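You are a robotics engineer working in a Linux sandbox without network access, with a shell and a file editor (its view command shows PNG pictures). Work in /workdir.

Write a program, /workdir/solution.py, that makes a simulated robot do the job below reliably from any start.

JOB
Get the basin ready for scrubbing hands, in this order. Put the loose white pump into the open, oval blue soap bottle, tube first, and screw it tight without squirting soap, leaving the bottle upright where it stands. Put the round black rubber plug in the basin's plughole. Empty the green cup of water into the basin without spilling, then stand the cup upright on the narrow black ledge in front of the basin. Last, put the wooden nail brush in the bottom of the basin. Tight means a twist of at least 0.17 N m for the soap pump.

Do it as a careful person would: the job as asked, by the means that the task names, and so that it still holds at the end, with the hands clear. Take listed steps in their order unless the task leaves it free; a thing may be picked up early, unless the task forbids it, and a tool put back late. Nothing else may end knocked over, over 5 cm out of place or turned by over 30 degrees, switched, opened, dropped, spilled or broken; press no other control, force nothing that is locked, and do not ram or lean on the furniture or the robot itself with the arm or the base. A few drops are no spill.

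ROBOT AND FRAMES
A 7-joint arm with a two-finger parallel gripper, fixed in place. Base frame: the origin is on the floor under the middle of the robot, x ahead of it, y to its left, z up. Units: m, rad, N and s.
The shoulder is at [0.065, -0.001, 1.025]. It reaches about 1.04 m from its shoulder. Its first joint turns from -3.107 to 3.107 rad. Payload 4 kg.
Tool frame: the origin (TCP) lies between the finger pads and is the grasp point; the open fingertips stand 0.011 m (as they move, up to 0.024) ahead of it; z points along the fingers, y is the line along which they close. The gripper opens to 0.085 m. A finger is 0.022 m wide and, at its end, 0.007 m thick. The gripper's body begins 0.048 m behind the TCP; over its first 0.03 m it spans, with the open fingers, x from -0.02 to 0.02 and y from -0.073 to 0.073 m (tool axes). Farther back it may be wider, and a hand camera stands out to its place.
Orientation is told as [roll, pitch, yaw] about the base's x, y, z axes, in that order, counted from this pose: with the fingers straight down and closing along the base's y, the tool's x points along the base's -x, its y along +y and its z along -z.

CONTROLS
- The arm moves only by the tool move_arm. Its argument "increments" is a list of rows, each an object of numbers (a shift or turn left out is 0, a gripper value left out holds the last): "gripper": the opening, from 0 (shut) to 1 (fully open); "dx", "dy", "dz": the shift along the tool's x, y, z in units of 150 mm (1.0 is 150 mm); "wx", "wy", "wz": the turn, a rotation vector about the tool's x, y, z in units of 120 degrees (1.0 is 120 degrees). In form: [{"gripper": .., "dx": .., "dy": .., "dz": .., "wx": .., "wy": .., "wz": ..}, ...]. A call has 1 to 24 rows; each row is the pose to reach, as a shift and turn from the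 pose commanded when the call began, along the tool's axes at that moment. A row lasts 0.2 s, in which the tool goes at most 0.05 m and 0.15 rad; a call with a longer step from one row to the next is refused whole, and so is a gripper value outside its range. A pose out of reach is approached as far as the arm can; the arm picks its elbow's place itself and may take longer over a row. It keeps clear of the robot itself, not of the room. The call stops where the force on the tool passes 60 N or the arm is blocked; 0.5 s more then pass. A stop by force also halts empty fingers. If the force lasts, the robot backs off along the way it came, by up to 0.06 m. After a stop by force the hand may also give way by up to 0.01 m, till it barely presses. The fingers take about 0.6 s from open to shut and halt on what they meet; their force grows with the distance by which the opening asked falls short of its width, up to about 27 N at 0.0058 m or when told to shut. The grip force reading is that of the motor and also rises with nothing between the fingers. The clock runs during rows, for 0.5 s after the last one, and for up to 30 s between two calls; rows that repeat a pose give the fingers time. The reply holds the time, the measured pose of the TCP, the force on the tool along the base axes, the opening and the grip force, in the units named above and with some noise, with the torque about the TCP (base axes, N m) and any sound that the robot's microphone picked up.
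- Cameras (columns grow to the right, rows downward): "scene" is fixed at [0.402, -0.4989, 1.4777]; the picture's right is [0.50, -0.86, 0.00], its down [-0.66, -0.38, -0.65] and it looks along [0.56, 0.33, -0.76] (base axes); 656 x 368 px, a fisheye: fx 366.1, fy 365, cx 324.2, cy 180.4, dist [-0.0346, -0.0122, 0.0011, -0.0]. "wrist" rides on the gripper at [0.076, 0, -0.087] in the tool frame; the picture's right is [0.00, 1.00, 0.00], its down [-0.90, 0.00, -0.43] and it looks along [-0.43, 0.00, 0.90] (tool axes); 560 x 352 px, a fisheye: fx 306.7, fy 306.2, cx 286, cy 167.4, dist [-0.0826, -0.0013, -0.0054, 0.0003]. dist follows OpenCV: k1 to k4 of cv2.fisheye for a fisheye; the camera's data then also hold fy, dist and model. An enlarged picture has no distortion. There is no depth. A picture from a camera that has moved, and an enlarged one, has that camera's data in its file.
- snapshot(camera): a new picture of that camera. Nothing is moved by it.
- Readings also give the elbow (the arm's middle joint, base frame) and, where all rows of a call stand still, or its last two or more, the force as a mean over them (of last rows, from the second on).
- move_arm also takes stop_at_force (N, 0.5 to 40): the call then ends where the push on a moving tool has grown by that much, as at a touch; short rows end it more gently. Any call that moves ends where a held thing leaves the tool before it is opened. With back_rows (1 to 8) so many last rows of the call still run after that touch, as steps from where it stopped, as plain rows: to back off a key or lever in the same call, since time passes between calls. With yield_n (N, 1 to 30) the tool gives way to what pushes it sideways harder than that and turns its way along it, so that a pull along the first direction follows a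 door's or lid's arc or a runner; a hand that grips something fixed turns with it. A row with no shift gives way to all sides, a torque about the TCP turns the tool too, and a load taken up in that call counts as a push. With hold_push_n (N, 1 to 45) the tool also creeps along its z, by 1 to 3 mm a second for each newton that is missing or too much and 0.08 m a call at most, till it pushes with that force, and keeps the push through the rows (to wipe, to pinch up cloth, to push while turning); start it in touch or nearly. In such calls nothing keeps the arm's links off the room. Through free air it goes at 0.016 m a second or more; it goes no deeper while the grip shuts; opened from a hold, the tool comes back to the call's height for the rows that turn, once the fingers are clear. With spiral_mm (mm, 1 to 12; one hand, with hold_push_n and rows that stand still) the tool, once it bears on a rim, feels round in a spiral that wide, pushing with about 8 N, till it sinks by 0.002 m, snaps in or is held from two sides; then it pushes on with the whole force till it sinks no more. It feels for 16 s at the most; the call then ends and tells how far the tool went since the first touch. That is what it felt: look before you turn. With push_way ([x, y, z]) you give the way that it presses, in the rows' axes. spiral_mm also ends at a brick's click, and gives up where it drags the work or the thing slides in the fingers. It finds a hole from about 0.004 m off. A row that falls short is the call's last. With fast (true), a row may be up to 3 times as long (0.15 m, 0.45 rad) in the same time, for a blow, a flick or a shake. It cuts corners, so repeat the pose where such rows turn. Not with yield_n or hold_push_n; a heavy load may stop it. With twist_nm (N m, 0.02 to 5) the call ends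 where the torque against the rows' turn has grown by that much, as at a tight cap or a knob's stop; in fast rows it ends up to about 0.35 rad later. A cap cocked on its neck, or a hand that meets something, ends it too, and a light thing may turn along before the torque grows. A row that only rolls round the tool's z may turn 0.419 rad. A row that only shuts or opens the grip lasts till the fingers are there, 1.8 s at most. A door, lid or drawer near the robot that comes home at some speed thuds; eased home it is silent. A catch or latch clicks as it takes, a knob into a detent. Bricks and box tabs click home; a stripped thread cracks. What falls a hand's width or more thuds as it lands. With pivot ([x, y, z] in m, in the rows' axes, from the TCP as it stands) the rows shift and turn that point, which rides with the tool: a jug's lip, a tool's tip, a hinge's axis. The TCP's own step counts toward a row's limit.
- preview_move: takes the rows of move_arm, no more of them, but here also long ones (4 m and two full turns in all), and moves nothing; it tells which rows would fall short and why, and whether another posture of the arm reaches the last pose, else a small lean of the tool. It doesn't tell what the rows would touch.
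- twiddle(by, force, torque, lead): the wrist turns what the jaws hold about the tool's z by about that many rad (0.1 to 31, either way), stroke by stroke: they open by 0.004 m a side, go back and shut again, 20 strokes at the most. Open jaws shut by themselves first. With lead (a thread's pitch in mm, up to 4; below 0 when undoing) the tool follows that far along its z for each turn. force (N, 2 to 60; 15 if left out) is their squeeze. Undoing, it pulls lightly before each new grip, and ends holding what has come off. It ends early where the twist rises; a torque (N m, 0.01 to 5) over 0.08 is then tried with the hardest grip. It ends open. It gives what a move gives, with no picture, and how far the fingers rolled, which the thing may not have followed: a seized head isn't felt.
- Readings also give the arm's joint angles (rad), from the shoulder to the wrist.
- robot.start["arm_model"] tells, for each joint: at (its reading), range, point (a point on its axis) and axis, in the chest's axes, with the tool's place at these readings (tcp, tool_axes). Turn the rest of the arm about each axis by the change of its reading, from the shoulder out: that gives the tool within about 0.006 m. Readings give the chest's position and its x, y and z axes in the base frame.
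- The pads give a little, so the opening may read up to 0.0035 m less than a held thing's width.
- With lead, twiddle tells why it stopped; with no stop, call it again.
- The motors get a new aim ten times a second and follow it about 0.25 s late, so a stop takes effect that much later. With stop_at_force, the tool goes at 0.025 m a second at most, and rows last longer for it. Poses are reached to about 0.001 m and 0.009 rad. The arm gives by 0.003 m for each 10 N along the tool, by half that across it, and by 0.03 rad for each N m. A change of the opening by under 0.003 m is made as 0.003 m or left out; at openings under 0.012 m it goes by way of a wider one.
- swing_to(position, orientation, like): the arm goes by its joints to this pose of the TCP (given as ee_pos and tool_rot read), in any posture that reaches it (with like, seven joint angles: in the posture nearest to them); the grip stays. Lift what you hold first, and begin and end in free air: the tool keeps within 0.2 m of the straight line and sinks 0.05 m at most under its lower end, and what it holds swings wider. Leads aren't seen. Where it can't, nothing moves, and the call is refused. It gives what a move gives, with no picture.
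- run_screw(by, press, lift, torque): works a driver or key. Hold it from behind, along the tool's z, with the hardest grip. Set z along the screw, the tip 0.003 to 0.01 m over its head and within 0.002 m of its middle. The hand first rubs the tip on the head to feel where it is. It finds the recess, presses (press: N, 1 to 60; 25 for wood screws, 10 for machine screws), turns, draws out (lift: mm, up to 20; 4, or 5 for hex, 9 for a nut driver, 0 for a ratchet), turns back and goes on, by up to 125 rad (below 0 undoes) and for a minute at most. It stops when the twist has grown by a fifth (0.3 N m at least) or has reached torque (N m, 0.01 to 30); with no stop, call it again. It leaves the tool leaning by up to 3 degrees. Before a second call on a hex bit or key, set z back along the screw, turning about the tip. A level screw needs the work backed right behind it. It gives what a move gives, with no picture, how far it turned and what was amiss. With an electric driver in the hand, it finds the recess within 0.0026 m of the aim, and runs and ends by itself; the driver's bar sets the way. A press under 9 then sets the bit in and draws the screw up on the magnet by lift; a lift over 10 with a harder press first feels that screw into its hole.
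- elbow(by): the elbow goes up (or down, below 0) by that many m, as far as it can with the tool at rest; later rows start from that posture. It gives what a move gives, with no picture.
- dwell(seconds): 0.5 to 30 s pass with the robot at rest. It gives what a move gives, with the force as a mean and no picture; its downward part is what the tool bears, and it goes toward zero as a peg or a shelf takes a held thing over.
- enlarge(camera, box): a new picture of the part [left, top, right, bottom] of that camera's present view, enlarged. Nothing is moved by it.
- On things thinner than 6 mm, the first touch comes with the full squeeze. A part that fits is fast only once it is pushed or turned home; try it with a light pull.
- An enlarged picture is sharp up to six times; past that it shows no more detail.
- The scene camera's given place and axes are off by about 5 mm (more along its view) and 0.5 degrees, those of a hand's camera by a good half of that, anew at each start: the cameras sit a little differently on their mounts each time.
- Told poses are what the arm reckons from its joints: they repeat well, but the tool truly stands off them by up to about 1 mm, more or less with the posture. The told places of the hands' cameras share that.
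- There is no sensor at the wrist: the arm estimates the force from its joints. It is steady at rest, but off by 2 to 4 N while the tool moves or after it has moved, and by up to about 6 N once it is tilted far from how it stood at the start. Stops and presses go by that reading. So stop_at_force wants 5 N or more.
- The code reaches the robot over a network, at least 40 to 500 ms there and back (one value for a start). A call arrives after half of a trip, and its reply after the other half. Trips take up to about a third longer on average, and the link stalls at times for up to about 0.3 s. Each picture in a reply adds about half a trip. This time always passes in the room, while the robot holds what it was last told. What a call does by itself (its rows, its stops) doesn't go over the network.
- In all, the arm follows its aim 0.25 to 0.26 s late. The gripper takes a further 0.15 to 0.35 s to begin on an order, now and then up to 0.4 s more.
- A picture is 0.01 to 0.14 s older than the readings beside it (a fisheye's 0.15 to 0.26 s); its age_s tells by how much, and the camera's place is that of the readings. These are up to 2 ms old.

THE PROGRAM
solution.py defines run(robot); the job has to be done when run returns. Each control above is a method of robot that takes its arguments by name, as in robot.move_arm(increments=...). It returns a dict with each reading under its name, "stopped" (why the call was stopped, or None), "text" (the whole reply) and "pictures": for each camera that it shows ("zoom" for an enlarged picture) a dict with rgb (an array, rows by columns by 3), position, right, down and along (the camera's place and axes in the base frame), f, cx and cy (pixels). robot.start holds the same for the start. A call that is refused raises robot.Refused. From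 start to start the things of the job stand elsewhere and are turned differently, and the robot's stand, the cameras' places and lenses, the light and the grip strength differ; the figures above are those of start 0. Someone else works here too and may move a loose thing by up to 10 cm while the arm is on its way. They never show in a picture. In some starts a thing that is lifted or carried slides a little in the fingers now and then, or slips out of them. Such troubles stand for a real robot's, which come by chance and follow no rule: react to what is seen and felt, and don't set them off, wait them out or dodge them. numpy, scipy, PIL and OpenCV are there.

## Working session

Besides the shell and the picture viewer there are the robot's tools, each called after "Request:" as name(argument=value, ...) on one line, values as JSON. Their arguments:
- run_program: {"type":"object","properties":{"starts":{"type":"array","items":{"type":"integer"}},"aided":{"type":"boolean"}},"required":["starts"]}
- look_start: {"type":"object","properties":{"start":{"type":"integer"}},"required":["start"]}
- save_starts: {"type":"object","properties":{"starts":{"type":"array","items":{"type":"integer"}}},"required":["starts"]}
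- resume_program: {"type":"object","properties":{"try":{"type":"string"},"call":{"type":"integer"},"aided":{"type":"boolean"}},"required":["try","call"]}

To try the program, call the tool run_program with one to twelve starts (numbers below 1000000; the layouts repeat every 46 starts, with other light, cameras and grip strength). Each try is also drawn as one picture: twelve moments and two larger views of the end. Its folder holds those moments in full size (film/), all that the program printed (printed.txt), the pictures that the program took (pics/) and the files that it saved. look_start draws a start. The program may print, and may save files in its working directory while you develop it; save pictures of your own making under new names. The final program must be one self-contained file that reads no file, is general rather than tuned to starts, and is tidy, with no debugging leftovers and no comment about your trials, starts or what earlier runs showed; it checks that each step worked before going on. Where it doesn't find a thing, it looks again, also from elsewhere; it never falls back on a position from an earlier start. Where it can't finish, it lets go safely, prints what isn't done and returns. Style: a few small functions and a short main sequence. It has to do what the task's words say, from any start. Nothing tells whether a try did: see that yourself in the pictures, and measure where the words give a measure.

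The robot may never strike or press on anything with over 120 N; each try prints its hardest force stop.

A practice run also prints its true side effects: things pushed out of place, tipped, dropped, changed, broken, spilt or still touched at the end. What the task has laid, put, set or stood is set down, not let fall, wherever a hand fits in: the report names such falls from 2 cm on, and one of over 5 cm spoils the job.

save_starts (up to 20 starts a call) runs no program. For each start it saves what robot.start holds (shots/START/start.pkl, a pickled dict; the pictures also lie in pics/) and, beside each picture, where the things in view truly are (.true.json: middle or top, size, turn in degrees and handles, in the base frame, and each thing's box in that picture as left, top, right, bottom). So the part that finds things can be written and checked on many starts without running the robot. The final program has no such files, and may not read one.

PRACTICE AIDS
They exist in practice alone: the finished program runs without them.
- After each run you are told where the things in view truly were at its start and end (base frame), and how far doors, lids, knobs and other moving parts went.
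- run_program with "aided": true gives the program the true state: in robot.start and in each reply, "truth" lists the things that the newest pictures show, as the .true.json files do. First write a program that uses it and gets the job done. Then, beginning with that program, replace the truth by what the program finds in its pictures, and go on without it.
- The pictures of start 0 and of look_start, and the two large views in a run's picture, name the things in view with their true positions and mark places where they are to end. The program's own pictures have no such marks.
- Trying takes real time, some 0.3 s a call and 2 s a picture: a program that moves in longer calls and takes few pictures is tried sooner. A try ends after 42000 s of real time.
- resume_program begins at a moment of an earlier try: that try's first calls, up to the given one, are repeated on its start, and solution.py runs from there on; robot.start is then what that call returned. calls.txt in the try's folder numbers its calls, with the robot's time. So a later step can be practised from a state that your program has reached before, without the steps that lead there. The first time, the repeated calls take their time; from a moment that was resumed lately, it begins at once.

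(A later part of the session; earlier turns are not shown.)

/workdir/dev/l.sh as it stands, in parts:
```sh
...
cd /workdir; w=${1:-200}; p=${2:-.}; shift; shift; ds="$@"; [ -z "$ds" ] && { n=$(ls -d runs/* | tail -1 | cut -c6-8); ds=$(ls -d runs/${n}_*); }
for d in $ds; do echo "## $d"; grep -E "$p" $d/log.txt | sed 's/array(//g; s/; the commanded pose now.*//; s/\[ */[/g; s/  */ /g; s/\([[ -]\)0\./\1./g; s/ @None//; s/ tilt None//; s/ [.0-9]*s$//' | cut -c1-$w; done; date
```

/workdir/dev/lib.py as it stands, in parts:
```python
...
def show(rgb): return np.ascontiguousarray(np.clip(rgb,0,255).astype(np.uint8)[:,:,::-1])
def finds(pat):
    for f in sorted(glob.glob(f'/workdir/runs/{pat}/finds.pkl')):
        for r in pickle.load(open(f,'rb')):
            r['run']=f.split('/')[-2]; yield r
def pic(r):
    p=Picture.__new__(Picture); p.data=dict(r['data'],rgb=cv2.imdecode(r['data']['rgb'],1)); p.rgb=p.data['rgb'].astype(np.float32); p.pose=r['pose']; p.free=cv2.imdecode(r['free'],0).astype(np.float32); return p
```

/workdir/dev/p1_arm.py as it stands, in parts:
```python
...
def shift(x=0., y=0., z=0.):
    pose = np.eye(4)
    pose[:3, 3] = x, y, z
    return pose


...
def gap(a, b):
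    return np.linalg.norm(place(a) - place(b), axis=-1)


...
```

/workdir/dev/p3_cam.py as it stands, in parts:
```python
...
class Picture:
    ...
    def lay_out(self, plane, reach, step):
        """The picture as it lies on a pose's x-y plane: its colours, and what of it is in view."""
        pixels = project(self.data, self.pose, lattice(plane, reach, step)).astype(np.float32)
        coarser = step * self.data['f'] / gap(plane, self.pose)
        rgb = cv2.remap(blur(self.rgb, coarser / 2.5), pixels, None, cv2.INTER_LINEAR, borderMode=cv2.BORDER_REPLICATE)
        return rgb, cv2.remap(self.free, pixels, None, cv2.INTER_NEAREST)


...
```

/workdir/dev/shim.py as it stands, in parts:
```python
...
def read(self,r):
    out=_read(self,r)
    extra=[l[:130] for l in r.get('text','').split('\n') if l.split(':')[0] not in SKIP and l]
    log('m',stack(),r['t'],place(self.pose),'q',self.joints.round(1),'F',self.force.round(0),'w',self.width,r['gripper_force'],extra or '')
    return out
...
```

```bash
cd /workdir/dev; cat mock.py; cat t46.py; cat mk.sh; cat mkres.py; cat lib.py
```

```text
# kinematic stand-in for the robot: plans the whole job with perfect sight
import pickle,sys,time,traceback
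src=''.join(open('/workdir/dev/'+f).read() for f in('p1_arm.py','p2_plan.py','p3_cam.py','p4_task.py'))
exec(compile(src,'sol','exec'))
np.set_printoptions(precision=3,suppress=True,linewidth=200)
from tab import truth
NAMES={'blue soap bottle':'bottle','rubber basin plug':'plug','plastic cup':'cup','nail brush':'brush'}
W={}; IGN=[]; NOTES=[]; V='-v' in sys.argv
def zz(*a): pass
zz_slide=log=zz
def where():
    f=sys._getframe(2); n=[]
    while f and f.f_code.co_name not in('attempt','<module>','job') and len(n)<7: n.append(f.f_code.co_name); f=f.f_back
    return '<'.join(x for x in n if x not in('send','move','<genexpr>','move_arm','swing_to'))
class Mock:
    class Refused(Exception): pass
    def __init__(s,layout):
        s.start=pickle.load(open(f'/workdir/shots/{layout}/start.pkl','rb')); s.k=Arm(s); s.q=s.k.joints.copy(); s.w=.085; s.t=0; s.low=(1,''); s.j3=0; s.calls=0
    def pose(s): return s.k.forward(s.q[None])[0][0]
    def reply(s,stopped=None):
        P=s.pose(); s.calls+=1
        if V: print('   ',where()[:40],place(s.cell.arm.base@P),s.q.round(1))
        return {'joint angles':s.q.tolist(),'gripper_width':s.w,'tool_rot':Rotation.from_matrix((P@FINGERS_DOWN)[:3,:3]).as_euler('xyz'),'ee_pos':place(P),'wrist_force':[0,0,20],'stopped':stopped}
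    def ik(s,T,q):
        lo,hi=s.k.limits.T
        for _ in range(30):
            P,pv,sh=(a[0] for a in s.k.forward(q[None]))
            e=np.r_[place(T)-place(P),Rotation.from_matrix(T[:3,:3]@P[:3,:3].T).as_rotvec()]
            if np.abs(e).max()<1e-5: break
            J=np.vstack([np.cross(sh,place(P)-pv).T,sh.T])
            for _ in range(3):
                d=J.T@np.linalg.solve(J@J.T+1e-4*np.eye(6),e); d*=min(1,.2/np.abs(d).max()); bad=(q+d<lo)|(q+d>hi)
                if not bad.any(): break
                J[:,bad]=0
            q=np.clip(q+d,lo,hi)
        return q
    def watch(s,qs):
        c=s.cell; qs=np.array(qs); P=c.arm.base@s.k.forward(qs)[0]; w=where()
        ign=['neck','spout']+IGN+[n for n in c.things if gap(c.things[n],P[-1])<.2 and ('take<' in w or 'let_go' in w or 'twist' in w)]
        near=any(x in w for x in('seat_','set_down','let_go')) or not any(x in w for x in('travel','free_hand'))
        r=c.room(P,qs,width=s.w,ignore=ign,load=c.load[:0] if near else None)
        if r.min()<s.low[0]: s.low=(r.min(),w)
        if np.abs(qs[-1,2])>abs(s.j3) and abs(qs[-1,1])>.15: s.j3=qs[-1,2]; s.j3w=w
    def move_arm(s,increments,**o):
        P0=s.pose(); qs=[]
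        for r in increments:
            if 'gripper' in r:
                s.w=r['gripper']*OPEN; w=where()
                if s.w==0: s.w=.021 if 'twist' in w else {'pump':.028,'plug':.004,'cup':.07,'brush':.039}[W['last']] if 'take<' in w and 'locate' not in w or 'free_hand' in w and len(s.cell.load) else 0
                return s.reply()
            T=P0@shift(*[r[k]*.15 for k in('dx','dy','dz')])@turn(np.array([r[k] for k in('wx','wy','wz')]),120*DEG)
            s.q=s.ik(T,s.q); qs.append(s.q)
        if gap(T,s.pose())>.003 or angle_between(T,s.pose())>.03: NOTES.append('SHORT %.3f %.2f %s'%(gap(T,s.pose()),angle_between(T,s.pose()),where()))
        s.watch(qs); s.t+=.2*len(increments)+1; return s.reply()
    def swing_to(s,position,orientation,like):
        r,p,y=orientation; T=shift(*position)@turn(Z,y)@turn(Y,p)@turn(X,r)@FINGERS_DOWN
        q=s.ik(T,np.array(like)); s.watch(np.linspace(s.q,q,20)); s.t+=1+1.5*np.abs(q-s.q).max(); s.q=q; return s.reply()
    def dwell(s,seconds): pass
    def elbow(s,by):
        T=s.pose()
        for _ in range(60):
            q=s.q.copy(); q[1]*=.95; q=s.ik(T,q)
            if abs(q[6])>2.9 or abs(s.q[1])<.2: break
            s.q=q
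        return s.reply()
class Pic:
    def lay_out(s,*a): return np.ones((3,3,3))*[1,3,1],None
snap=lambda arm:Pic(); zoom=lambda *a:Pic(); slide=lambda *a:np.eye(4)
def find(p,name,guess,reach,sweep=180,finest=0,allowed=None):
    if name in('ring','tube','plughole'): return 1,guess
    if name in('pump','plug','cup','brush') and 'look_at' in where(): W['last']=name
    P=W[name]; return (1,P) if allowed or gap(P,guess)<.04 else (0,guess)
toppled=lambda p,b: b if W['top'] else None
def touch(arm,rim): arm.move(shift(z=-.006)@rim); return .006
neck_covered=lambda cell:True
def set_down(arm,force=9):
    if W['last']!='plug': arm.move(shift(z=-.016)@arm.pose)
_let_go=let_go
def let_go(cell,*a,**k):
    if len(cell.load):
        P=cell.arm.pose@W['hold']; W[W['last']]=shift(*P[:3,3])@turn(Z,yaw_of(P))
        if W['last']=='brush': W['top']=max(0,W['top']-1)
        if W['last']=='pump': W['spout']=W['neck']@turn(Z,yaw_of(cell.arm.pose)+np.pi/2); W['turns']=0
    _let_go(cell,*a,**k)
_take=take
def take(*a): W['hold']=_take(*a); return W['hold']
_twist=twist_head
def twist_head(cell,angle,force):
    _twist(cell,angle,force); W['spout']=W['spout']@turn(Z,-angle)
    free=min(angle,max(0,540*DEG-W['turns'])) if force else 0; W['turns']+=free; W['bottle']=W['bottle']@turn(Z,free-angle)
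def job(layout,seed,steps):
    rng=np.random.default_rng([layout,seed]); r=Mock(layout); c=r.cell=Cell(r); T=truth(layout); b=T['white basin']
    c.arm.set_frame(shift(*b['centre'][:2])@turn(Z,b['yaw']*DEG)); W.clear(); NOTES.clear(); home={}
    for k,n in NAMES.items():
        W[n]=c.arm.base@shift(*T[k]['centre'][:2],TOP)@turn(Z,T[k]['yaw']*DEG) if k in T else shift(*{'brush':(-.17,-.22),'cup':(.42,-.3),'plug':(.2,-.25),'bottle':(0,0)}[n],TOP)
    W['bottle']=W['neck']=shift(.013,-.25,TOP)@turn(Z,-6*DEG); W['pump']=shift(.056,-.227,TOP)@turn(Z,161*DEG)@shift(-.0125); c.things['plughole']=shift(.003,-.006,.772)
    for n in ('plug','cup','brush') if seed else ():
        for _ in range(200):
            P=shift(*(turn(Z,rng.uniform(0,7))[:2,0]*rng.uniform(.03,.1)))@W[n]@turn(Z,rng.uniform(-.5,.5))
            pts=carry(P,np.c_[oval(*BULK[n][:2],4 if n=='brush' else 2),np.full(96,BULK[n][3])]); c.things.update({k:W[k] for k in('bottle','pump','plug','cup','brush') if k!=n})
            if c.clearance(pts,[n]).min()>.01 and ((pts[:,1]>np.where(pts[:,0]>.265,-.557,-.305))&(pts[:,1]<np.where(pts[:,0]>.25,-.07,-.11))).all(): W[n]=P; break
    c.things={'plughole':c.things['plughole']}; home={n:place(W[n])[:2].round(2).tolist()+[int(yaw_of(W[n])/DEG)] for n in('plug','cup','brush')}
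    r.q=c.arm.postures((shift(0,-.124,1.11)@pointing(np.pi/2,.6))[None])[0][0]; c.arm.read(r.reply()); out=[]
    W['spout']=W['neck']; W['turns']=0; W['top']=2*(seed>=100)
    if seed>=100: W['brush']=W['brush']@turn(Z,np.pi*(seed%2))
    if 3 not in steps: c.things['plug']=c.things['plughole']
    if 4 not in steps and 3 not in steps: c.things['cup']=shift(.19,-.245,TOP)
    if 1 not in steps: c.things['bottle']=c.things['spout']=W['spout']=W['neck']; W['turns']=0
    for i in steps:
        step,loose,_=STEPS[i]; r.low=(1,''); r.j3=0
        try:
            if loose: survey(c,loose)
            step(c)
        except Trouble as e:
            n={3:'plug',4:'cup',5:'brush'}.get(i)
            out.append('%s FAIL %s [%s] %s'%(step.__name__,e,'<'.join(f.name for f in traceback.extract_tb(e.__traceback__)[-2:0:-1]),home.get(n,''))); c.load=c.load[:0]
            r.q=c.arm.postures((shift(0,-.124,1.11)@pointing(np.pi/2,.6))[None])[0][0]; c.arm.read(r.reply())
        if r.low[0]<-.002: out.append('%s ROOM %.3f %s'%(step.__name__,*r.low))
        if r.j3>.8 or r.j3<-1.6: out.append('J3 %.1f %s'%(r.j3,r.j3w))
    return out+NOTES[:2],r.t
if __name__=='__main__':
    a=[x for x in sys.argv[1:] if x!='-v']; steps=list(map(int,a[0])); bad=n=0; ts=[]
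    for seed in eval(a[2]):
        for layout in eval(a[1]):
            out,t=job(layout,seed,steps); n+=1; bad+=bool(out); ts.append(t)
            if out: print(layout,seed,' | '.join(out),flush=True)
    print(bad,'of',n,'time %.0f'%np.mean(ts))
import sys; A=sys.argv[1:]; sys.argv=sys.argv[:1]
exec(open('mock.py').read().split("if __name__")[0])
_watch=Mock.watch
def watch(s,qs):
    old=s.low[0]; _watch(s,qs)
    if s.low[0]<min(old,-.001):
        c=s.cell; qs=np.array(qs); P,pv,_=c.arm.forward(qs)
        hb=hand_balls(s.w); balls=np.vstack([hb,c.load]); pts=carry(P,balls[:,:3]); d=c.clearance(pts,['neck','spout'])-balls[:,3]
        i,j=np.unravel_index(d.argmin(),d.shape); fa=np.linspace(pv[:,3],pv[:,5],5); f=c.clearance(fa)-.06; k,m=np.unravel_index(f.argmin(),f.shape)
        print('  ',s.low[1],'hand %.3f'%d.min(),'ball',balls[j],'load' if j>=len(hb) else '','at',pts[i,j],'row',i,len(qs),'| forearm %.3f'%f.min(),fa[k,m],k,'q',qs[0].round(1),qs[-1].round(1))
Mock.watch=watch
for a in A:
    l,s,st=a.split(','); print(a); print(job(int(l),int(s),list(map(int,st)))[0])
#!/bin/bash
cd /workdir/dev; export OMP_NUM_THREADS=1
python3 mock.py $1 'range(23)' "$2" > m0.txt 2>&1 & python3 mock.py $1 'range(23,46)' "$2" > m1.txt 2>&1; wait; cut -c1-230 m0.txt m1.txt
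# mkres.py run_dir name first_step : state as kept when `name` was first gripped
import pickle,sys,base64,zlib,numpy as np
d,name,step=sys.argv[1:4]
k=[r for r in pickle.load(open(f'/workdir/runs/{d}/keep.pkl','rb')) if r['name']==name][0]
s=pickle.load(open('/workdir/shots/%d/start.pkl'%(int(d.split('start')[1])%46),'rb'))
lens={a:b for a,b in k['wrist'].items() if a in('f','fy','cx','cy','dist','model')}
st=dict(base=k['base'].tolist(),mount=k['mount'].tolist(),things={n:p.tolist() for n,p in k['things'].items()},model=s['arm_model'],lens=lens)
open('xr.py','w').write(f'''
array=np.array; ST={st!r}
STEPS=STEPS[{step}:]
_spy=Spy.__init__
def spy(s,r):
    _spy(s,r); s.start=dict(r.start,arm_model=ST['model'],pictures=dict(wrist=dict(ST['lens'],rgb=np.zeros((352,560,3)))))
Spy.__init__=spy
def init(self,robot):
    _init(self,robot); CELL[:]=[self]; self.arm.set_frame(np.linalg.inv(ST['base'])); self.arm.mount=np.array(ST['mount']); self.things.update({{n:np.array(p) for n,p in ST['things'].items()}})
Cell.__init__=init
''')
import json,glob,re,pickle,sys,cv2,numpy as np,types
src=''.join(open(f'/workdir/dev/{p}.py').read() for p in('p1_arm','p2_plan','p3_cam','p4_task'))
exec(compile(src,'sol','exec'))
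from mont import mont
np.set_printoptions(precision=4,suppress=True,linewidth=200)
def loadpic(f):
    d=json.load(open(f[:-4]+'.json')); d['rgb']=cv2.imread(f)[:,:,::-1].copy(); return d
def mkpic(d,base,mount,width=.085):
    cam=base@frame(d['right'],d['down'],d['along'],d['position'])
    arm=types.SimpleNamespace(base=base,mount=mount,width=width,pose=cam@np.linalg.inv(CAMERA))
    return Picture(arm,d)
def show(rgb): return np.ascontiguousarray(np.clip(rgb,0,255).astype(np.uint8)[:,:,::-1])
def finds(pat):
    for f in sorted(glob.glob(f'/workdir/runs/{pat}/finds.pkl')):
        for r in pickle.load(open(f,'rb')):
            r['run']=f.split('/')[-2]; yield r
def pic(r):
    p=Picture.__new__(Picture); p.data=dict(r['data'],rgb=cv2.imdecode(r['data']['rgb'],1)); p.rgb=p.data['rgb'].astype(np.float32); p.pose=r['pose']; p.free=cv2.imdecode(r['free'],0).astype(np.float32); return p
```

```bash
cd /workdir/dev; sed -n '/===== put_brush/,$p' ../runs/065_start236/log.txt | sed 's/array(//g; s/; the commanded pose now.*//; s/\[ */[/g; s/  */ /g; s/\([[ -]\)0\./\1./g; s/ @None//' | cut -c1-200; echo; sed -n '/===== put_plug/,$p' ../runs/065_start239/log.txt | sed 's/array(//g; s/; the commanded pose now.*//; s/\[ */[/g; s/  */ /g; s/\([[ -]\)0\./\1./g; s/ @None//' | cut -c1-220 | head -70
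```

```text
===== put_brush [.479 -.4304 -.0001]
m swing<travel<go_over<surve 482.4 [.1697 -.272 1.0825] q [.8 .1 -. 1.6 -. 1.1 . ] F [-. -1. -1.] w .0851 .1 
m grip<go_over<survey 484.0 [.1697 -.2719 1.0827] q [.8 .1 -. 1.6 -. 1.1 . ] F [-. -1. -1.] w .0 24.5 
 f survey brush .56 [-.0826 -.2358] 78 off 244.1 err [-1.3 2.1] 3 z .761 tilt 0 .6s
m swing<travel<go_over<look_ 488.7 [.02 -.2661 1.0399] q [1.2 .2 -.1 1.8 .4 .9 -1. ] F [2. -. 2.] w .0 25.2 
m reach<travel<go_over<look_ 490.3 [-.091 -.2651 .8769] q [1.5 .6 -. 1.8 .7 .6 -1.5] F [2. . 1.] w .0 25.4 
m grip<go_over<look_at<locat 492.0 [-.0907 -.2654 .8771] q [1.5 .6 -. 1.8 .7 .6 -1.5] F [2. . -.] w .0851 .1 
 f look_at<locate<take<move_b brush .79 [-.0806 -.237 ] 75 off 2.4 err [.7 .9] 0 z .761 tilt 0 .4s
m reach<travel<take<move_bru 494.0 [-.0922 -.2775 .8957] q [1.3 .5 -.2 1.7 .4 .8 -1.2] F [1. 1. .] w .0851 .1 
m grip<take<move_brush<put_b 495.4 [-.0918 -.2772 .8955] q [1.3 .5 -.2 1.7 .4 .8 -1.2] F [. 1. -.] w .0524 .1 
 f still_there<take<move_brus brush .97 [-.0803 -.2361] 75 off 1.0 err [1. 1.8] 0 z .761 tilt 0 .0s
m take<move_brush<put_brush 498.8 [-.0908 -.2769 .8349] q [1.3 .6 -.1 1.8 .5 .6 -1.3] F [-1. -1. 1.] w .0524 .0 
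 f still_there<take<move_brus brush .18 [-.0979 -.2438] 75 off 18.6 err [41.3 -13. ] 1 z .761 tilt 0 .0s
m grip<take<move_brush<put_b 499.8 [-.0911 -.2769 .8348] q [1.3 .6 -.1 1.8 .5 .6 -1.3] F [-1. -1. 1.] w .0524 .1 
m take<move_brush<put_brush 501.1 [-.091 -.2774 .8958] q [1.3 .5 -.2 1.7 .4 .8 -1.2] F [1. . 1.] w .0524 .1 
m reach<travel<go_over<look_ 502.2 [-.0888 -.2671 .8764] q [1.5 .5 . 1.8 .7 .6 -1.5] F [. . 2.] w .0524 .0 
m grip<go_over<look_at<locat 503.7 [-.0888 -.2668 .8766] q [1.5 .5 . 1.8 .7 .6 -1.5] F [. 1. 2.] w .0851 .1 
 f look_at<locate<take<move_b brush .18 [-.11 -.2116] -24 off 38.9 err [34.9 19.2] 81 z .761 tilt 0 .5s
m reach<travel<go_over<surve 506.2 [.0191 -.2673 1.0405] q [1.2 .2 -.1 1.8 .4 .9 -1. ] F [. . .] w .0851 .1 
m swing<travel<go_over<surve 509.9 [.1702 -.2724 1.0824] q [.7 .1 -. 1.6 . 1.1 . ] F [-2. -1. .] w .0851 .1 
m grip<go_over<survey<locate 511.5 [.1697 -.2723 1.0829] q [.7 .1 -. 1.6 -. 1.1 . ] F [-1. -1. 1.] w .0 24.0 
 f survey<locate<take<move_br brush .75 [-.1467 -.2278] 78 off 307.9 err [-1.8 3.1] 3 z .761 tilt 0 .6s
m reach<travel<go_over<look_ 515.0 [-.1463 -.2584 .8763] q [1.6 .6 .1 1.8 .5 .5 -1.2] F [3. -2. -.] w .0 23.9 
m grip<go_over<look_at<locat 516.8 [-.146 -.2592 .8761] q [1.6 .6 .1 1.8 .5 .5 -1.2] F [2. -. .] w .0851 .1 
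 f look_at<locate<take<move_b brush .79 [-.1446 -.2296] 75 off 2.8 err [.3 1.3] 0 z .761 tilt 0 .4s
m reach<travel<take<move_bru 519.0 [-.1559 -.2694 .8874] q [1.8 .6 .2 1.7 .6 .7 -1.6] F [. . -1.] w .0851 .0 
m grip<take<move_brush<put_b 520.3 [-.1558 -.269 .8874] q [1.8 .6 .2 1.7 .6 .7 -1.6] F [. -. -1.] w .0524 .1 
 f still_there<take<move_brus brush .97 [-.1443 -.2286] 75 off 1.0 err [.6 2.2] 0 z .761 tilt 0 .0s
m take<move_brush<put_brush 523.6 [-.1543 -.2692 .8258] q [1.8 .7 .2 1.8 .6 .5 -1.6] F [1. -. 2.] w .0524 .2 
 f still_there<take<move_brus brush 1.00 [-.1443 -.2286] 75 off 1.0 err [.6 2.2] 0 z .761 tilt 0 .0s
m take<move_brush<put_brush 525.6 [-.1514 -.2549 .8018] q [1.8 .8 .3 1.8 .7 .5 -1.7] F [. -1. 1.] w .0524 .1 
 f still_there<take<move_brus brush .94 [-.1443 -.2286] 75 off 1.0 err [.6 2.2] 0 z .761 tilt 0 .1s
m take<move_brush<put_brush 527.8 [-.1484 -.2404 .7752] q [1.8 .8 .3 1.7 .7 .4 -1.7] F [-. -1. 3.] w .0524 .1 
m grip<take<move_brush<put_b 529.5 [-.1486 -.2406 .7751] q [1.8 .8 .3 1.7 .7 .4 -1.7] F [-. -1. 3.] w .0361 30.5 
 H brush in tool [-.7 -.8 -.4] world [-1. -.6 . ] tilt 0 expected 0 @ None None
m lift<move_brush<put_brush 531.4 [-.1562 -.2695 .8765] q [1.8 .6 .2 1.7 .6 .6 -1.6] F [. -1. .] w .0 25.2 ['stopped in row 6: the held thing left the tool; the commanded pose is now the measured one'
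!! what was gripped is not lifted lift<move_brush<put_brush
m press<free_hand 532.7 [-.156 -.2691 .8766] q [1.8 .6 .2 1.7 .6 .6 -1.6] F [. -1. 1.] w .0 24.8 
m grip<free_hand 533.5 [-.156 -.2691 .8765] q [1.8 .6 .2 1.7 .6 .6 -1.6] F [. -1. 1.] w .0 24.7 
m grip<let_go<free_hand 534.9 [-.156 -.2691 .8765] q [1.8 .6 .2 1.7 .6 .6 -1.6] F [. -1. 1.] w .0456 .1 
m let_go<free_hand 537.2 [-.1595 -.2849 1.0026] q [1.7 .4 -. 1.6 .6 1. -1.5] F [2. . -1.] w .0456 .1 
m reach<travel<go_over<surve 539.7 [.0192 -.2838 1.0401] q [1.4 .1 . 1.9 .5 .8 -1.1] F [1. -1. 1.] w .0456 .0 
m swing<travel<go_over<surve 544.5 [.17 -.2718 1.0823] q [.8 .1 . 1.6 -. 1.1 . ] F [-. . 2.] w .0456 .1 
m grip<go_over<survey 545.9 [.1703 -.2721 1.083 ] q [.8 .1 . 1.6 -. 1.1 . ] F [. -. 2.] w .0 24.2 
 f survey brush .53 [-.2009 -.2118] -84 off 364.4 err [10.5 .7] -1 z .761 tilt 180 .6s
m swing<travel<go_over<look_ 549.8 [-.1794 -.234 .8771] q [1.3 .6 -. 1.7 -.2 .4 .4] F [1. . .] w .0 23.7 
m grip<go_over<look_at<locat 551.4 [-.1791 -.2336 .8766] q [1.3 .6 -. 1.7 -.2 .4 .4] F [1. -1. .] w .0851 .1 
 f look_at<locate<take<move_b brush .54 [-.2092 -.2133] -83 off 8.5 err [2.2 -.9] -0 z .761 tilt 180 .4s
m reach<travel<take<move_bru 554.1 [-.0785 -.2342 1.0397] q [1.1 .3 -.1 1.6 -.2 .8 .5] F [-1. -1. .] w .0851 .0 
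m swing<travel<take<move_bru 561.5 [-.0804 -.2329 1.04 ] q [1.1 .4 -.1 1.5 -.1 1. 2.8] F [-1. -. 1.] w .0851 .1 
m reach<travel<take<move_bru 563.4 [-.1897 -.2329 .8951] q [1.3 .6 -. 1.5 -.1 .6 2.7] F [1. -1. -.] w .0851 .0 
m grip<take<move_brush<put_b 564.6 [-.1895 -.233 .8952] q [1.3 .6 -. 1.5 -.1 .6 2.7] F [1. -1. -.] w .0524 .0 
 f still_there<take<move_brus brush .68 [-.2073 -.2212] -83 off 8.1 err [4.1 -8.7] -0 z .761 tilt 180 .0s
m grip<take<move_brush<put_b 565.7 [-.1895 -.233 .8952] q [1.3 .6 -. 1.5 -.1 .6 2.7] F [1. -1. -.] w .0524 .1 
m take<move_brush<put_brush 566.6 [-.1905 -.2325 .8962] q [1.4 .6 -. 1.5 -.1 .6 2.7] F [1. -1. -1.] w .0524 .1 
m reach<travel<go_over<look_ 569.2 [-.182 -.1982 .9361] q [1.2 .9 .1 .9 -.5 1.4 1.8] F [-. 1. -1.] w .0524 .0 
m grip<go_over<look_at<locat 570.5 [-.1818 -.1975 .9365] q [1.2 .9 .1 .9 -.5 1.4 1.8] F [. . -1.] w .0851 .0 
 f look_at<locate<take<move_b brush .53 [-.2115 -.2137] -83 off 2.3 err [-.1 -1.2] -0 z .761 tilt 180 .4s
m reach<travel<take<move_bru 574.0 [-.1936 -.2333 .8962] q [1.4 .6 -. 1.5 -.1 .6 2.7] F [1. 1. 1.] w .0851 .0 
m grip<take<move_brush<put_b 575.5 [-.1937 -.2334 .8961] q [1.4 .6 -. 1.5 -.1 .6 2.7] F [. 1. 2.] w .0524 .0 
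 f still_there<take<move_brus brush .68 [-.2075 -.2213] -83 off 8.6 err [3.8 -8.8] -0 z .761 tilt 180 .0s
m grip<take<move_brush<put_b 576.6 [-.1937 -.2334 .8961] q [1.4 .6 -. 1.5 -.1 .6 2.7] F [1. 1. 2.] w .0524 .1 
m take<move_brush<put_brush 577.4 [-.1917 -.2328 .8958] q [1.4 .6 -. 1.5 -.1 .6 2.7] F [. 1. .] w .0524 .1 
m reach<travel<go_over<look_ 580.1 [-.1842 -.1985 .9368] q [1.2 .9 .1 .9 -.5 1.4 1.8] F [1. -1. 1.] w .0524 .0 
m grip<go_over<look_at<locat 581.3 [-.1842 -.1983 .9368] q [1.2 .9 .1 .9 -.5 1.4 1.8] F [1. -1. 1.] w .0851 .1 
 f look_at<locate<take<move_b brush .52 [-.2103 -.2135] -83 off 1.2 err [1.1 -1.1] -0 z .761 tilt 180 .4s
m reach<travel<take<move_bru 585.0 [-.1914 -.2325 .8955] q [1.4 .6 -. 1.5 -.1 .6 2.7] F [1. -. .] w .0851 .1 
m grip<take<move_brush<put_b 586.4 [-.192 -.2324 .8959] q [1.4 .6 -. 1.5 -.1 .6 2.7] F [-1. -. -1.] w .0524 .1 
 f still_there<take<move_brus brush .70 [-.2074 -.2203] -83 off 7.3 err [3.9 -7.8] -0 z .761 tilt 180 .1s
m take<move_brush<put_brush 589.7 [-.1907 -.2322 .8353] q [1.3 .7 -. 1.6 -.1 .5 2.7] F [-. . 3.] w .0524 .1 
 f still_there<take<move_brus brush .52 [-.2053 -.221 ] -83 off 9.0 err [6. -8.6] -0 z .761 tilt 180 .1s
m grip<take<move_brush<put_b 590.8 [-.1907 -.2322 .8353] q [1.3 .7 -. 1.6 -.1 .5 2.7] F [-. . 2.] w .0524 .0 
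m take<move_brush<put_brush 592.0 [-.1912 -.2335 .8966] q [1.4 .6 -. 1.5 -.1 .7 2.7] F [-. -1. -1.] w .0524 .1 
m reach<travel<go_over<look_ 594.7 [-.1836 -.1977 .9356] q [1.2 .9 .1 .9 -.5 1.4 1.8] F [2. . .] w .0524 .2 
m grip<go_over<look_at<locat 596.0 [-.1832 -.1977 .9367] q [1.2 .9 .1 .9 -.5 1.4 1.8] F [2. -. .] w .0851 .1 
 f look_at<locate<take<move_b brush .54 [-.2103 -.2135] -83 off .0 err [1.1 -1.1] -0 z .761 tilt 180 .4s
m reach<travel<take<move_bru 599.6 [-.1919 -.2327 .8952] q [1.4 .6 -. 1.5 -.1 .6 2.7] F [. . 2.] w .0851 .0 
m grip<take<move_brush<put_b 601.0 [-.192 -.233 .8953] q [1.4 .6 -. 1.5 -.1 .6 2.7] F [. . 2.] w .0524 .1 
m take<move_brush<put_brush 604.0 [-.1913 -.2327 .8356] q [1.4 .7 -. 1.6 -.1 .5 2.7] F [-. -1. 1.] w .0524 .1 
m take<move_brush<put_brush 606.0 [-.1981 -.2256 .8071] q [1.4 .8 -. 1.6 -.1 .4 2.7] F [1. -3. 1.] w .0524 .0 
m take<move_brush<put_brush 607.8 [-.2045 -.219 .7795] q [1.4 .8 -. 1.6 -.1 .4 2.8] F [. 1. 2.] w .0524 .1 
m grip<take<move_brush<put_b 609.5 [-.2043 -.219 .7803] q [1.4 .8 . 1.6 -.1 .4 2.8] F [-. -. -1.] w .0365 30.6 
 H brush in tool [.4 -.2 -.1] world [.3 -.3 . ] tilt 180 expected 0 @ None None
m lift<move_brush<put_brush 612.3 [-.1914 -.2328 .9464] q [1.4 .6 . 1.5 -.1 .8 2.7] F [-. -2. .] w .0365 30.3 
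m reach<travel<bring<move_br 614.6 [-.0627 .0071 .9668] q [1.1 1. .1 .6 -.1 1.2 2.5] F [1. -1. -1.] w .0365 30.4 
m reach<move_brush<put_brush 616.4 [-.0636 .0072 .8364] q [1.1 1.1 .1 .9 -.2 .9 2.5] F [1. -2. 1.] w .0365 30.4 
 H brush in tool [.2 -.1 . ] world [. -.2 -.1] tilt 180 expected 0 @ None None
m press<set_down<move_brush< 619.0 [-.0634 .0072 .8179] q [1.1 1.1 .1 .9 -.2 .9 2.5] F [2. -4. 7.] w .0365 30.8 
m press<set_down<move_brush< 620.5 [-.0627 .0065 .818 ] q [1.1 1.1 .1 .9 -.1 .9 2.5] F [1. -1. 1.] w .0361 30.2 
 H brush in tool [.2 .2 -.3] world [-.2 -.2 .3] tilt 179 expected 0 @ None None
m grip<let_go<move_brush<put 621.9 [-.0628 .0067 .8185] q [1.1 1.1 .1 .9 -.1 .9 2.5] F [1. -1. 1.] w .0521 .1 
m let_go<move_brush<put_brus 624.0 [-.0627 .0069 .9684] q [1.1 1. .1 .6 -.1 1.2 2.5] F [-. 1. -2.] w .0521 .0 
m reach<travel<go_over<look_ 625.3 [.0196 .0067 .9685] q [1. .9 .1 .8 -.1 1.2 2.6] F [-. -. 1.] w .0521 .0 
m swing<travel<go_over<look_ 630.5 [.02 -.0021 .9138] q [.8 1. -. .8 -.4 1.1 1.1] F [-. -1. 1.] w .0521 .1 
m reach<travel<go_over<look_ 631.5 [-.0388 -.0005 .9133] q [.9 1. -. .8 -.4 1.1 1. ] F [2. -1. -.] w .0521 .0 
m grip<go_over<look_at<locat 632.8 [-.0393 -.0007 .9134] q [.9 1. -. .8 -.4 1.1 1. ] F [1. -1. -.] w .0847 .2 
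 f look_at<locate<put_brush brush .48 [-.0635 .0172] 70 off 3.7 err [2.2 3.3] -0 z .798 tilt 177 .4s
m reach<travel<go_over<surve 634.5 [.0201 -.0017 .9139] q [.8 1. -. .8 -.4 1.1 1.1] F [1. -2. 1.] w .0847 .1 
m swing<travel<go_over<surve 638.5 [.1697 -.2719 1.0833] q [.8 .1 . 1.6 -. 1.1 . ] F [1. 2. -1.] w .0847 .1 
m grip<go_over<survey 640.1 [.1697 -.2717 1.0831] q [.8 .1 . 1.6 -. 1.1 . ] F [1. 2. -1.] w .0 25.1 

===== put_plug [1.0621 .3253 -5.6662]
m reach<travel<go_over<surve 345.6 [.1701 -.2725 1.0835] q [.7 . .1 1.7 -.1 1.1 .2] F [-1. -1. -1.] w .085 .1 
m grip<go_over<survey 347.5 [.1701 -.2725 1.0833] q [.7 . .1 1.7 -.1 1.1 .2] F [-1. -1. -1.] w .0 24.2 
 f survey plug 1.16 [.2148 -.2733] 0 off 74.5 err [-.4 1.2] 0 z .763 tilt 0 .2s
 f survey cup .66 [.3705 -.2252] 0 off 236.2 err [.4 .5] 0 z .794 tilt 0 .1s
 f survey brush .76 [-.2189 -.2098] -78 off 382.3 err [-1.4 -.4] -1 z .761 tilt 0 .6s
m reach<travel<go_over<look_ 351.3 [.236 -.2958 .8807] q [-.2 .5 -.4 2.1 -.4 .6 1.8] F [-. . -.] w .0 24.4 
m grip<go_over<look_at<locat 353.1 [.2358 -.296 .8804] q [-.2 .5 -.4 2.1 -.4 .6 1.8] F [-. . -.] w .0853 .0 
 f look_at<locate<take<put_pl plug 1.04 [.2155 -.2737] 0 off .9 err [.3 .7] 0 z .763 tilt 0 .0s
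 f orient<locate<take<put_plu ring .43 [.2155 -.2737] 60 off .0 err [.3 .7] -1 z .763 tilt 0 .1s
m swing<travel<take<put_plug 357.1 [.2293 -.2656 .9062] q [.4 .5 -. 1.6 -.1 1.1 2.5] F [-1. . -1.] w .0853 .0 
m grip<take<put_plug 358.7 [.2294 -.2656 .9061] q [.4 .5 -. 1.6 -.1 1.1 2.5] F [-1. . -1.] w .0403 .2 
 f still_there<take<put_plug plug 1.36 [.215 -.2746] 60 off 1.0 err [-.2 -.1] 0 z .763 tilt 0 .0s
m take<put_plug 362.2 [.2295 -.2657 .846 ] q [.4 .6 -.1 1.7 -.1 1. 2.5] F [. -1. .] w .0403 .0 
 f still_there<take<put_plug plug 1.33 [.215 -.2746] 60 off 1.0 err [-.2 -.1] 0 z .763 tilt 0 .0s
m take<put_plug 364.6 [.2251 -.2694 .8174] q [.4 .7 -.1 1.7 -.1 .9 2.5] F [-. . -1.] w .0403 .1 
 f still_there<take<put_plug plug .30 [.2197 -.2549] 60 off 19.3 err [-86.1 28. ] 0 z .763 tilt 0 .0s
m grip<take<put_plug 366.0 [.2252 -.2691 .8176] q [.4 .7 -.1 1.7 -.1 .9 2.5] F [-. . -1.] w .0403 .0 
m take<put_plug 367.5 [.2293 -.266 .9068] q [.4 .5 -.1 1.6 -.1 1.1 2.5] F [-. . -.] w .0403 .1 
m reach<travel<go_over<look_ 368.9 [.2452 -.2646 .8804] q [.2 .7 -.1 1.5 -.3 1.2 2.5] F [-2. . 1.] w .0403 .0 
m grip<go_over<look_at<locat 370.5 [.2451 -.2652 .8805] q [.2 .7 -.1 1.5 -.3 1.2 2.5] F [-1. . .] w .0853 .0 
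 f look_at<locate<take<put_pl plug .17 [.2109 -.2796] 0 off 7.4 err [-94.8 3.4] 0 z .763 tilt 0 .0s
m reach<travel<go_over<surve 375.0 [.1711 -.2718 1.0837] q [.7 . .1 1.7 -.1 1.1 .2] F [-1. . -1.] w .0853 .0 
m grip<go_over<survey<locate 376.7 [.1713 -.2718 1.0832] q [.7 . .1 1.7 -.1 1.1 .2] F [-1. . -1.] w .0 24.5 
 f survey<locate<take<put_plu plug 1.17 [.3056 -.282 ] 0 off 158.1 err [-.1 1. ] 0 z .763 tilt 0 .1s
m reach<travel<go_over<look_ 379.6 [.3131 -.3121 .8807] q [-.3 .4 -.3 2.1 -.6 .5 1.5] F [-1. 1. .] w .0 24.4 
m grip<go_over<look_at<locat 381.4 [.3125 -.3126 .8808] q [-.3 .4 -.3 2.2 -.6 .4 1.5] F [-. 1. 1.] w .0853 .1 
 f look_at<locate<take<put_pl plug 1.29 [.3061 -.2824] 0 off .7 err [.4 .5] 0 z .763 tilt 0 .0s
 f orient<locate<take<put_plu ring .40 [.3061 -.2824] 60 off .0 err [.4 .5] -4 z .763 tilt 0 .1s
m swing<travel<take<put_plug 391.7 [.2898 -.2824 .9063] q [.5 .4 . 1.9 .3 .8 -1.4] F [-1. -1. -.] w .0853 .0 
m grip<take<put_plug 393.2 [.2897 -.2825 .9063] q [.5 .4 . 1.9 .3 .8 -1.4] F [-1. -1. -.] w .0403 .1 
 f still_there<take<put_plug plug 1.33 [.3066 -.2816] 60 off 1.0 err [.9 1.3] 0 z .763 tilt 0 .0s
m take<put_plug 396.8 [.2901 -.2827 .8462] q [.5 .5 .1 1.9 .3 .6 -1.5] F [-1. . -.] w .0403 .1 
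 f still_there<take<put_plug plug 1.29 [.3074 -.2821] 60 off 1.4 err [1.7 .8] 0 z .763 tilt 0 .0s
m take<put_plug 399.2 [.2967 -.2824 .8172] q [.5 .6 .1 2. .3 .6 -1.5] F [-2. 1. -1.] w .0403 .1 
 f still_there<take<put_plug plug 1.33 [.3066 -.2816] 60 off 1.0 err [.9 1.3] 0 z .763 tilt 0 .0s
m take<put_plug 401.5 [.3021 -.2817 .7874] q [.5 .6 .1 2. .3 .5 -1.5] F [1. -1. 1.] w .0403 .1 
m grip<take<put_plug 403.1 [.3022 -.2818 .7875] q [.5 .6 .1 2. .3 .5 -1.5] F [1. -1. 2.] w .0205 29.8 
 H plug in tool [-.4 -.9 -.1] world [-.4 .9 . ] tilt 0 expected 0 @ None None
m lift<put_plug 406.1 [.302 -.2813 .9579] q [.5 .3 . 1.8 .2 1. -1.4] F [1. -. -1.] w .0209 29.8 
m reach<travel<bring<put_plu 409.0 [.0044 -.0181 .9833] q [1. .9 -.1 .6 .3 1.5 -1.4] F [1. -1. 1.] w .0 20.6 ['heard: thud, thud', 'stopped in row 11: the held thing left the tool; the commanded pose is now the measured 
!! the arm was stopped on its way reach<travel<bring<put_plu
m press<free_hand 410.4 [.0041 -.0181 .9822] q [1. .9 -.1 .7 .3 1.5 -1.4] F [. -1. .] w .0 20.6 
m grip<free_hand 411.3 [.0042 -.0182 .9821] q [1. .9 -.1 .7 .3 1.5 -1.4] F [. -1. .] w .0 20.9 
m grip<let_go<free_hand 412.9 [.0041 -.0181 .9821] q [1. .9 -.1 .7 .3 1.5 -1.4] F [. -1. .] w .0457 .1 
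m let_go<free_hand 414.1 [-.0011 -.0211 1.0297] q [1. .9 -.1 .5 .3 1.7 -1.3] F [-. . 1.] w .0457 .0 
m swing<travel<go_over<surve 419.6 [.1697 -.2721 1.0831] q [.5 . -.1 1.7 -. 1.1 .2] F [1. 1. 1.] w .0457 .0 
m grip<go_over<survey 421.1 [.1696 -.2718 1.083 ] q [.5 . -.1 1.7 -. 1.1 .2] F [1. 1. 1.] w .0 22.8 
 f survey plug .59 [.4835 -.367 ] 0 off 338.3 err [467. -377.5] 0 z .797 tilt 2 .1s
 f survey cup .66 [.3689 -.2237] 0 off 235.3 err [-1.1 2. ] 0 z .794 tilt 0 .1s
 f survey brush .75 [-.2209 -.2098] -78 off 384.2 err [-3.4 -.4] -1 z .761 tilt 0 .6s
m reach<travel<go_over<surve 425.0 [.3766 -.316 1.0821] q [-.1 .4 -.1 1.3 -.2 1.5 1.9] F [-1. . -1.] w .0 22.8 
m grip<go_over<survey 426.0 [.3762 -.316 1.0823] q [-.1 .4 -.1 1.3 -.2 1.5 1.9] F [-1. . -.] w .0 22.9 
 f survey plug .63 [.3636 -.427 ] 0 off 243.6 err [347.1 -437.5] 0 z .797 tilt 2 .1s
m swing<travel<go_over<surve 432.9 [-.1098 -.2924 1.0788] q [1. -. -.3 1.9 -. .7 . ] F [-1. . -.] w .0 22.8 
m grip<go_over<survey 433.8 [-.1096 -.2923 1.0788] q [1. -. -.3 1.9 -. .7 . ] F [-1. 1. -.] w .0 22.6 
 f survey plug .53 [-.2144 -.2336] 0 off 372.3 err [-230.9 -244.1] 0 z .797 tilt 2 .1s
m reach<travel<go_over<surve 438.5 [.3239 -.237 1.0823] q [.5 .3 .1 1.5 .1 1.2 -.7] F [-1. -. -.] w .0 23.0 
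m grip<go_over<survey 440.2 [.3249 -.2375 1.0823] q [.5 .3 .1 1.5 .1 1.2 -.7] F [-. . -.] w .0 23.0 
 f survey plug .70 [.3965 -.3525] 0 off 250.1 err [380. -363.] 0 z .797 tilt 2 .1s
m reach<travel<go_over<surve 444.4 [.0018 -.0104 1.0839] q [.9 .7 -.1 .7 .2 1.4 -.2] F [-. -1. -.] w .0 23.1 
m grip<go_over<survey 446.1 [.0004 -.0107 1.0833] q [.9 .7 -.1 .7 .2 1.4 -.2] F [. -1. -.] w .0 22.5 
 f survey plug .60 [.0164 .0116] 0 off 20.1 err [-.1 1.1] 0 z .797 tilt 2 .1s
m reach<travel<go_over<surve 449.2 [.1708 -.2715 1.0824] q [.5 . -.1 1.7 -.1 1.1 .2] F [-1. -. -2.] w .0 22.9 
m grip<go_over<survey<locate 450.2 [.1708 -.2715 1.0825] q [.5 . -.1 1.7 -.1 1.1 .2] F [-1. -. -2.] w .0 23.0 
 f survey<locate<take<put_plu plug .62 [.4825 -.3661] 0 off 337.2 err [466. -376.6] 0 z .797 tilt 2 .2s
m reach<travel<go_over<surve 453.4 [.3762 -.3157 1.083 ] q [-.2 .4 -.2 1.3 -.2 1.5 1.8] F [-2. -1. .] w .0 23.4 
m grip<go_over<survey<locate 454.4 [.376 -.3156 1.0831] q [-.2 .4 -.2 1.3 -.2 1.5 1.8] F [-2. -1. .] w .0 22.6 
 f survey<locate<take<put_plu plug .63 [.3646 -.427 ] 0 off 244.4 err [348.1 -437.5] 0 z .797 tilt 2 .1s
m swing<travel<go_over<surve 461.2 [-.1098 -.2927 1.0788] q [1.3 -. -.1 1.9 -. .7 . ] F [. -1. .] w .0 22.9 
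```

```bash
cd /workdir/runs; ls | cut -c1-3 | uniq -c | awk '{printf "%s:%s ",$2,$1}'; echo; grep -l 'left the tool' */log.txt */printed.txt */calls.txt 2>/dev/null | cut -d/ -f1 | sort -u | while read d; do f=$d/log.txt; [ -f $f ] || f=$d/printed.txt; echo "## $d"; grep -A14 'left the tool' $f | grep -E 'left the tool| f survey| f look_at' | head -3 | sed 's/array(//g; s/; the commanded pose.*//; s/\[ */[/g; s/  */ /g; s/\([[ -]\)0\./\1./g; s/ @None//; s/ q \[[^]]*\]//; s/ F \[[^]]*\]//' | cut -c1-150; done
```

```text
002:1 005:1 006:1 007:1 008:1 009:1 010:1 011:1 012:1 013:12 014:1 015:1 016:1 017:1 018:1 019:1 020:1 021:1 022:1 023:1 024:1 025:1 026:10 027:1 028:3 029:2 030:6 031:1 032:10 033:1 034:10 035:1 036:1 037:6 038:1 039:1 040:1 041:1 042:1 043:1 044:1 045:6 046:1 047:1 048:1 049:1 050:1 051:1 052:8 053:1 054:1 055:1 056:8 057:1 058:1 059:8 064:6 065:10 
## 034_start200
m put_brush 481.4 [-.1559 -.2606 .8934] w .0008 2.6 ['stopped in row 4: the held thing left the tool
 f survey brush .86 [-.1427 -.2499] -48 off 298.8 err [-2.7 -.9] -1 z .761 tilt 0 .9s
 f look_at<locate<take<put_br brush .84 [-.1408 -.2505] -46 off 2.1 err [-.7 -1.6] 0 z .761 tilt 0 .7s
## 034_start201
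m swing<travel<go_over<surve 534.2 [.3266 -.2839 1.0804] w .0 24.8 ['heard: thud', 'stopped: the held thing left the tool
 f survey brush .72 [.3906 -.2599] 6 off 245.8 err [-2.6 .7] 0 z .762 tilt 90 .9s
 f look_at<locate<take<put_br brush .48 [.3928 -.2619] 6 off 3.0 err [-.4 -1.3] 0 z .762 tilt 90 .7s
## 037_start200
m lift<put_brush 585.9 [-.1212 -.2422 .9277] w .0 20.3 ['stopped in row 9: the held thing left the tool
 f survey brush .60 [-.1648 -.3 ] 78 off 314.9 err [-3.5 2.7] 1 z .762 tilt 90 1.0s
 f look_at<locate<take<put_br brush .41 [-.162 -.3037] 77 off 4.7 err [-.8 -1. ] 0 z .762 tilt 90 .7s
## 037_start213
m lift<put_brush 509.0 [-.1951 -.2284 .8476] w .0111 2.3 ['stopped in row 4: the held thing left the tool
 f survey brush .73 [-.2149 -.2118] 84 off 377.9 err [.6 . ] -1 z .761 tilt 0 .9s
 f look_at<locate<take<put_br brush .77 [-.2151 -.2117] 86 off .2 err [.4 . ] 0 z .761 tilt 0 .6s
## 045_start217
m lift<put_plug 627.6 [.2468 -.2456 .8814] w .0 28.6 ['stopped in row 6: the held thing left the tool
 f survey plug 1.29 [.2621 -.2365] 0 off 134.1 err [-1. -1.4] 0 z .763 tilt 0 .2s
 f survey cup .74 [.392 -.3208] 0 off 242.3 err [-1.2 -.8] 0 z .794 tilt 0 .1s
## 045_start221
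m reach<twist_head<tighten_p 242.7 [-.0046 -.2627 .8941] w .0425 .6 ['stopped in row 1: the held thing left the tool
 f look_at<locate<locate_bott spout .65 [-.0071 -.2575] 88 off 4.7 err [-29.2 -11. ] 4 z .827 tilt 21 .8s
m reach<twist_head<tighten_p 272.2 [-.0072 -.2567 .9011] w .0447 .4 ['stopped in row 1: the held thing left the tool
## 045_start222
m lift<move_brush<put_brush 591.4 [-.0844 -.3059 .8495] w .0 14.6 ['stopped in row 4: the held thing left the tool
 f survey brush .74 [-.0826 -.2659] 84 off 236.7 err [-2.6 1.2] -1 z .761 tilt 0 .9s
 f look_at<locate<take<move_b brush .77 [-.0807 -.2674] 85 off 2.4 err [-.8 -.3] -0 z .761 tilt 0 .6s
## 059_start229
m lift<put_plug 361.9 [.2037 -.2034 .8593] w .0 30.2 ['stopped in row 4: the held thing left the tool
 f survey plug 1.22 [.1954 -.194 ] 0 off 124.6 err [.3 .2] 0 z .763 tilt 0 .2s
 f survey cup .68 [.5123 -.3578] 0 off 365.4 err [1. 1.2] 0 z .794 tilt 0 .1s
## 065_start235
m lift<put_plug 328.1 [.1923 -.2493 .9149] w .0 32.7 ['stopped in row 7: the held thing left the tool
 f survey plug 1.22 [.1867 -.2404] 0 off 78.7 err [-.2 1.7] 0 z .763 tilt 0 .2s
 f survey cup .71 [.4383 -.2298] 0 off 299.2 err [1. 2.4] 0 z .794 tilt 0 .1s
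## 065_start236
m lift<move_brush<put_brush 531.4 [-.1562 -.2695 .8765] w .0 25.2 ['stopped in row 6: the held thing left the tool
 f survey brush .53 [-.2009 -.2118] -84 off 364.4 err [10.5 .7] -1 z .761 tilt 180 .6s
 f look_at<locate<take<move_b brush .54 [-.2092 -.2133] -83 off 8.5 err [2.2 -.9] -0 z .761 tilt 180 .4s
## 065_start239
m reach<travel<bring<put_plu 409.0 [.0044 -.0181 .9833] w .0 20.6 ['heard: thud, thud', 'stopped in row 11: the held thing left the tool
 f survey plug .59 [.4835 -.367 ] 0 off 338.3 err [467. -377.5] 0 z .797 tilt 2 .1s
 f survey cup .66 [.3689 -.2237] 0 off 235.3 err [-1.1 2. ] 0 z .794 tilt 0 .1s
```

```bash
cd /workdir/dev; cat mont.py; cat > t53.py <<'E'
exec(open('lib.py').read())
ims=[]
for r in finds('065_start239'):
    f=r['finds'][0]
    if f['name']=='plug' and gap(f['found'],f['true'])<.01 and f['mark']<.8:
        p=pic(r); ims.append(show(p.rgb)); ims.append(cv2.resize(show(p.lay_out(shift(z=.785),(140,88),.001)[0])[::-1],(560,352))); break
L=[r for r in finds('065_start236') if 'look_at' in r['where'] and r['finds'][0]['name']=='brush']
for r in (L[0],L[3],L[4],L[-1]):
    p=pic(r); f=r['finds'][0]; ims.append(cv2.resize(show(p.lay_out(f['found']@shift(z=.032),(140,88),.0005)[0])[::-1],(560,352)))
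cv2.imwrite('v.png',np.vstack([np.hstack(ims[i:i+2]) for i in(0,2,4)]))
E
python3 t53.py
```

```text
import sys,cv2,numpy as np,glob
def mont(files,out,cols=3,W=640,H=480,gam=1.0):
    ims=[]
    for f in files:
        i=cv2.imread(f) if isinstance(f,str) else f
        s=min(W/i.shape[1],H/i.shape[0]); i=cv2.resize(i,None,fx=s,fy=s,interpolation=cv2.INTER_AREA if s<1 else cv2.INTER_CUBIC)
        if gam!=1: i=(255*(i/255.)**gam).astype(np.uint8)
        c=np.zeros((H,W,3),np.uint8); c[:i.shape[0],:i.shape[1]]=i[:H,:W]
        if isinstance(f,str): cv2.putText(c,'/'.join(f.split('/')[-3::2]),(4,14),0,.45,(0,255,255),1)
        ims.append(c)
    while len(ims)%cols: ims.append(np.zeros((H,W,3),np.uint8))
    cv2.imwrite(out,np.vstack([np.hstack(ims[k:k+cols]) for k in range(0,len(ims),cols)]))
if __name__=='__main__':
    import argparse
    p=argparse.ArgumentParser(); p.add_argument('f',nargs='+'); p.add_argument('-o',default='/workdir/dev/m.png'); p.add_argument('-c',type=int,default=3); p.add_argument('-W',type=int,default=560); p.add_argument('-H',type=int,default=400); p.add_argument('-g',type=float,default=1)
    a=p.parse_args(); mont(a.f,a.o,a.c,a.W,a.H,a.g)Traceback (most recent call last):
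  File "/workdir/dev/t53.py", line 10, in <module>
    cv2.imwrite('v.png',np.vstack([np.hstack(ims[i:i+2]) for i in(0,2,4)]))
                                   ~~~~~~~~~^^^^^^^^^^^^
    return _nx.concatenate(arrs, 1, dtype=dtype, casting=casting)
           ~~~~~~~~~~~~~~~^^^^^^^^^^^^^^^^^^^^^^^^^^^^^^^^^^^^^^^
ValueError: need at least one array to concatenate
```

View /workdir/dev/v.png

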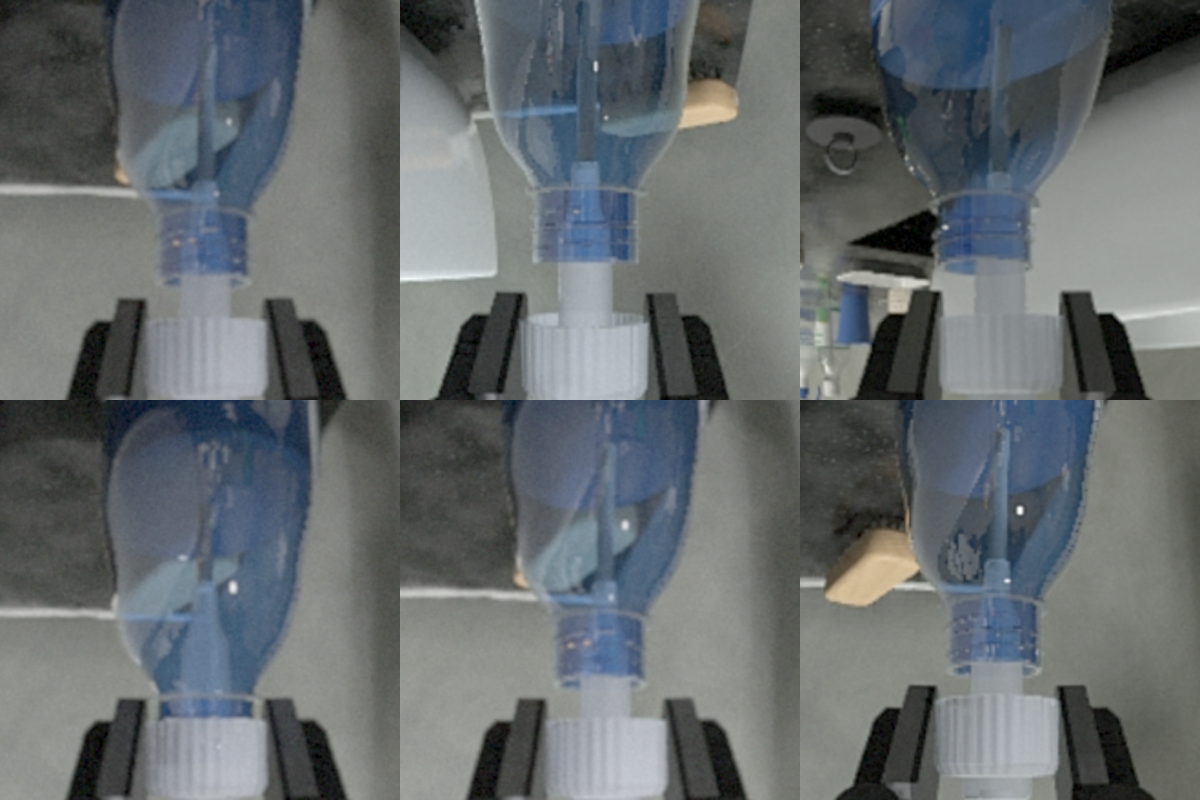

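```bash
cd /workdir/dev; sed -i "s/gap(f\['found'\],f\['true'\])<.01/gap(f['found'],f['true'])<.025/" t53.py; python3 t53.py
```

```text
(no output)
```

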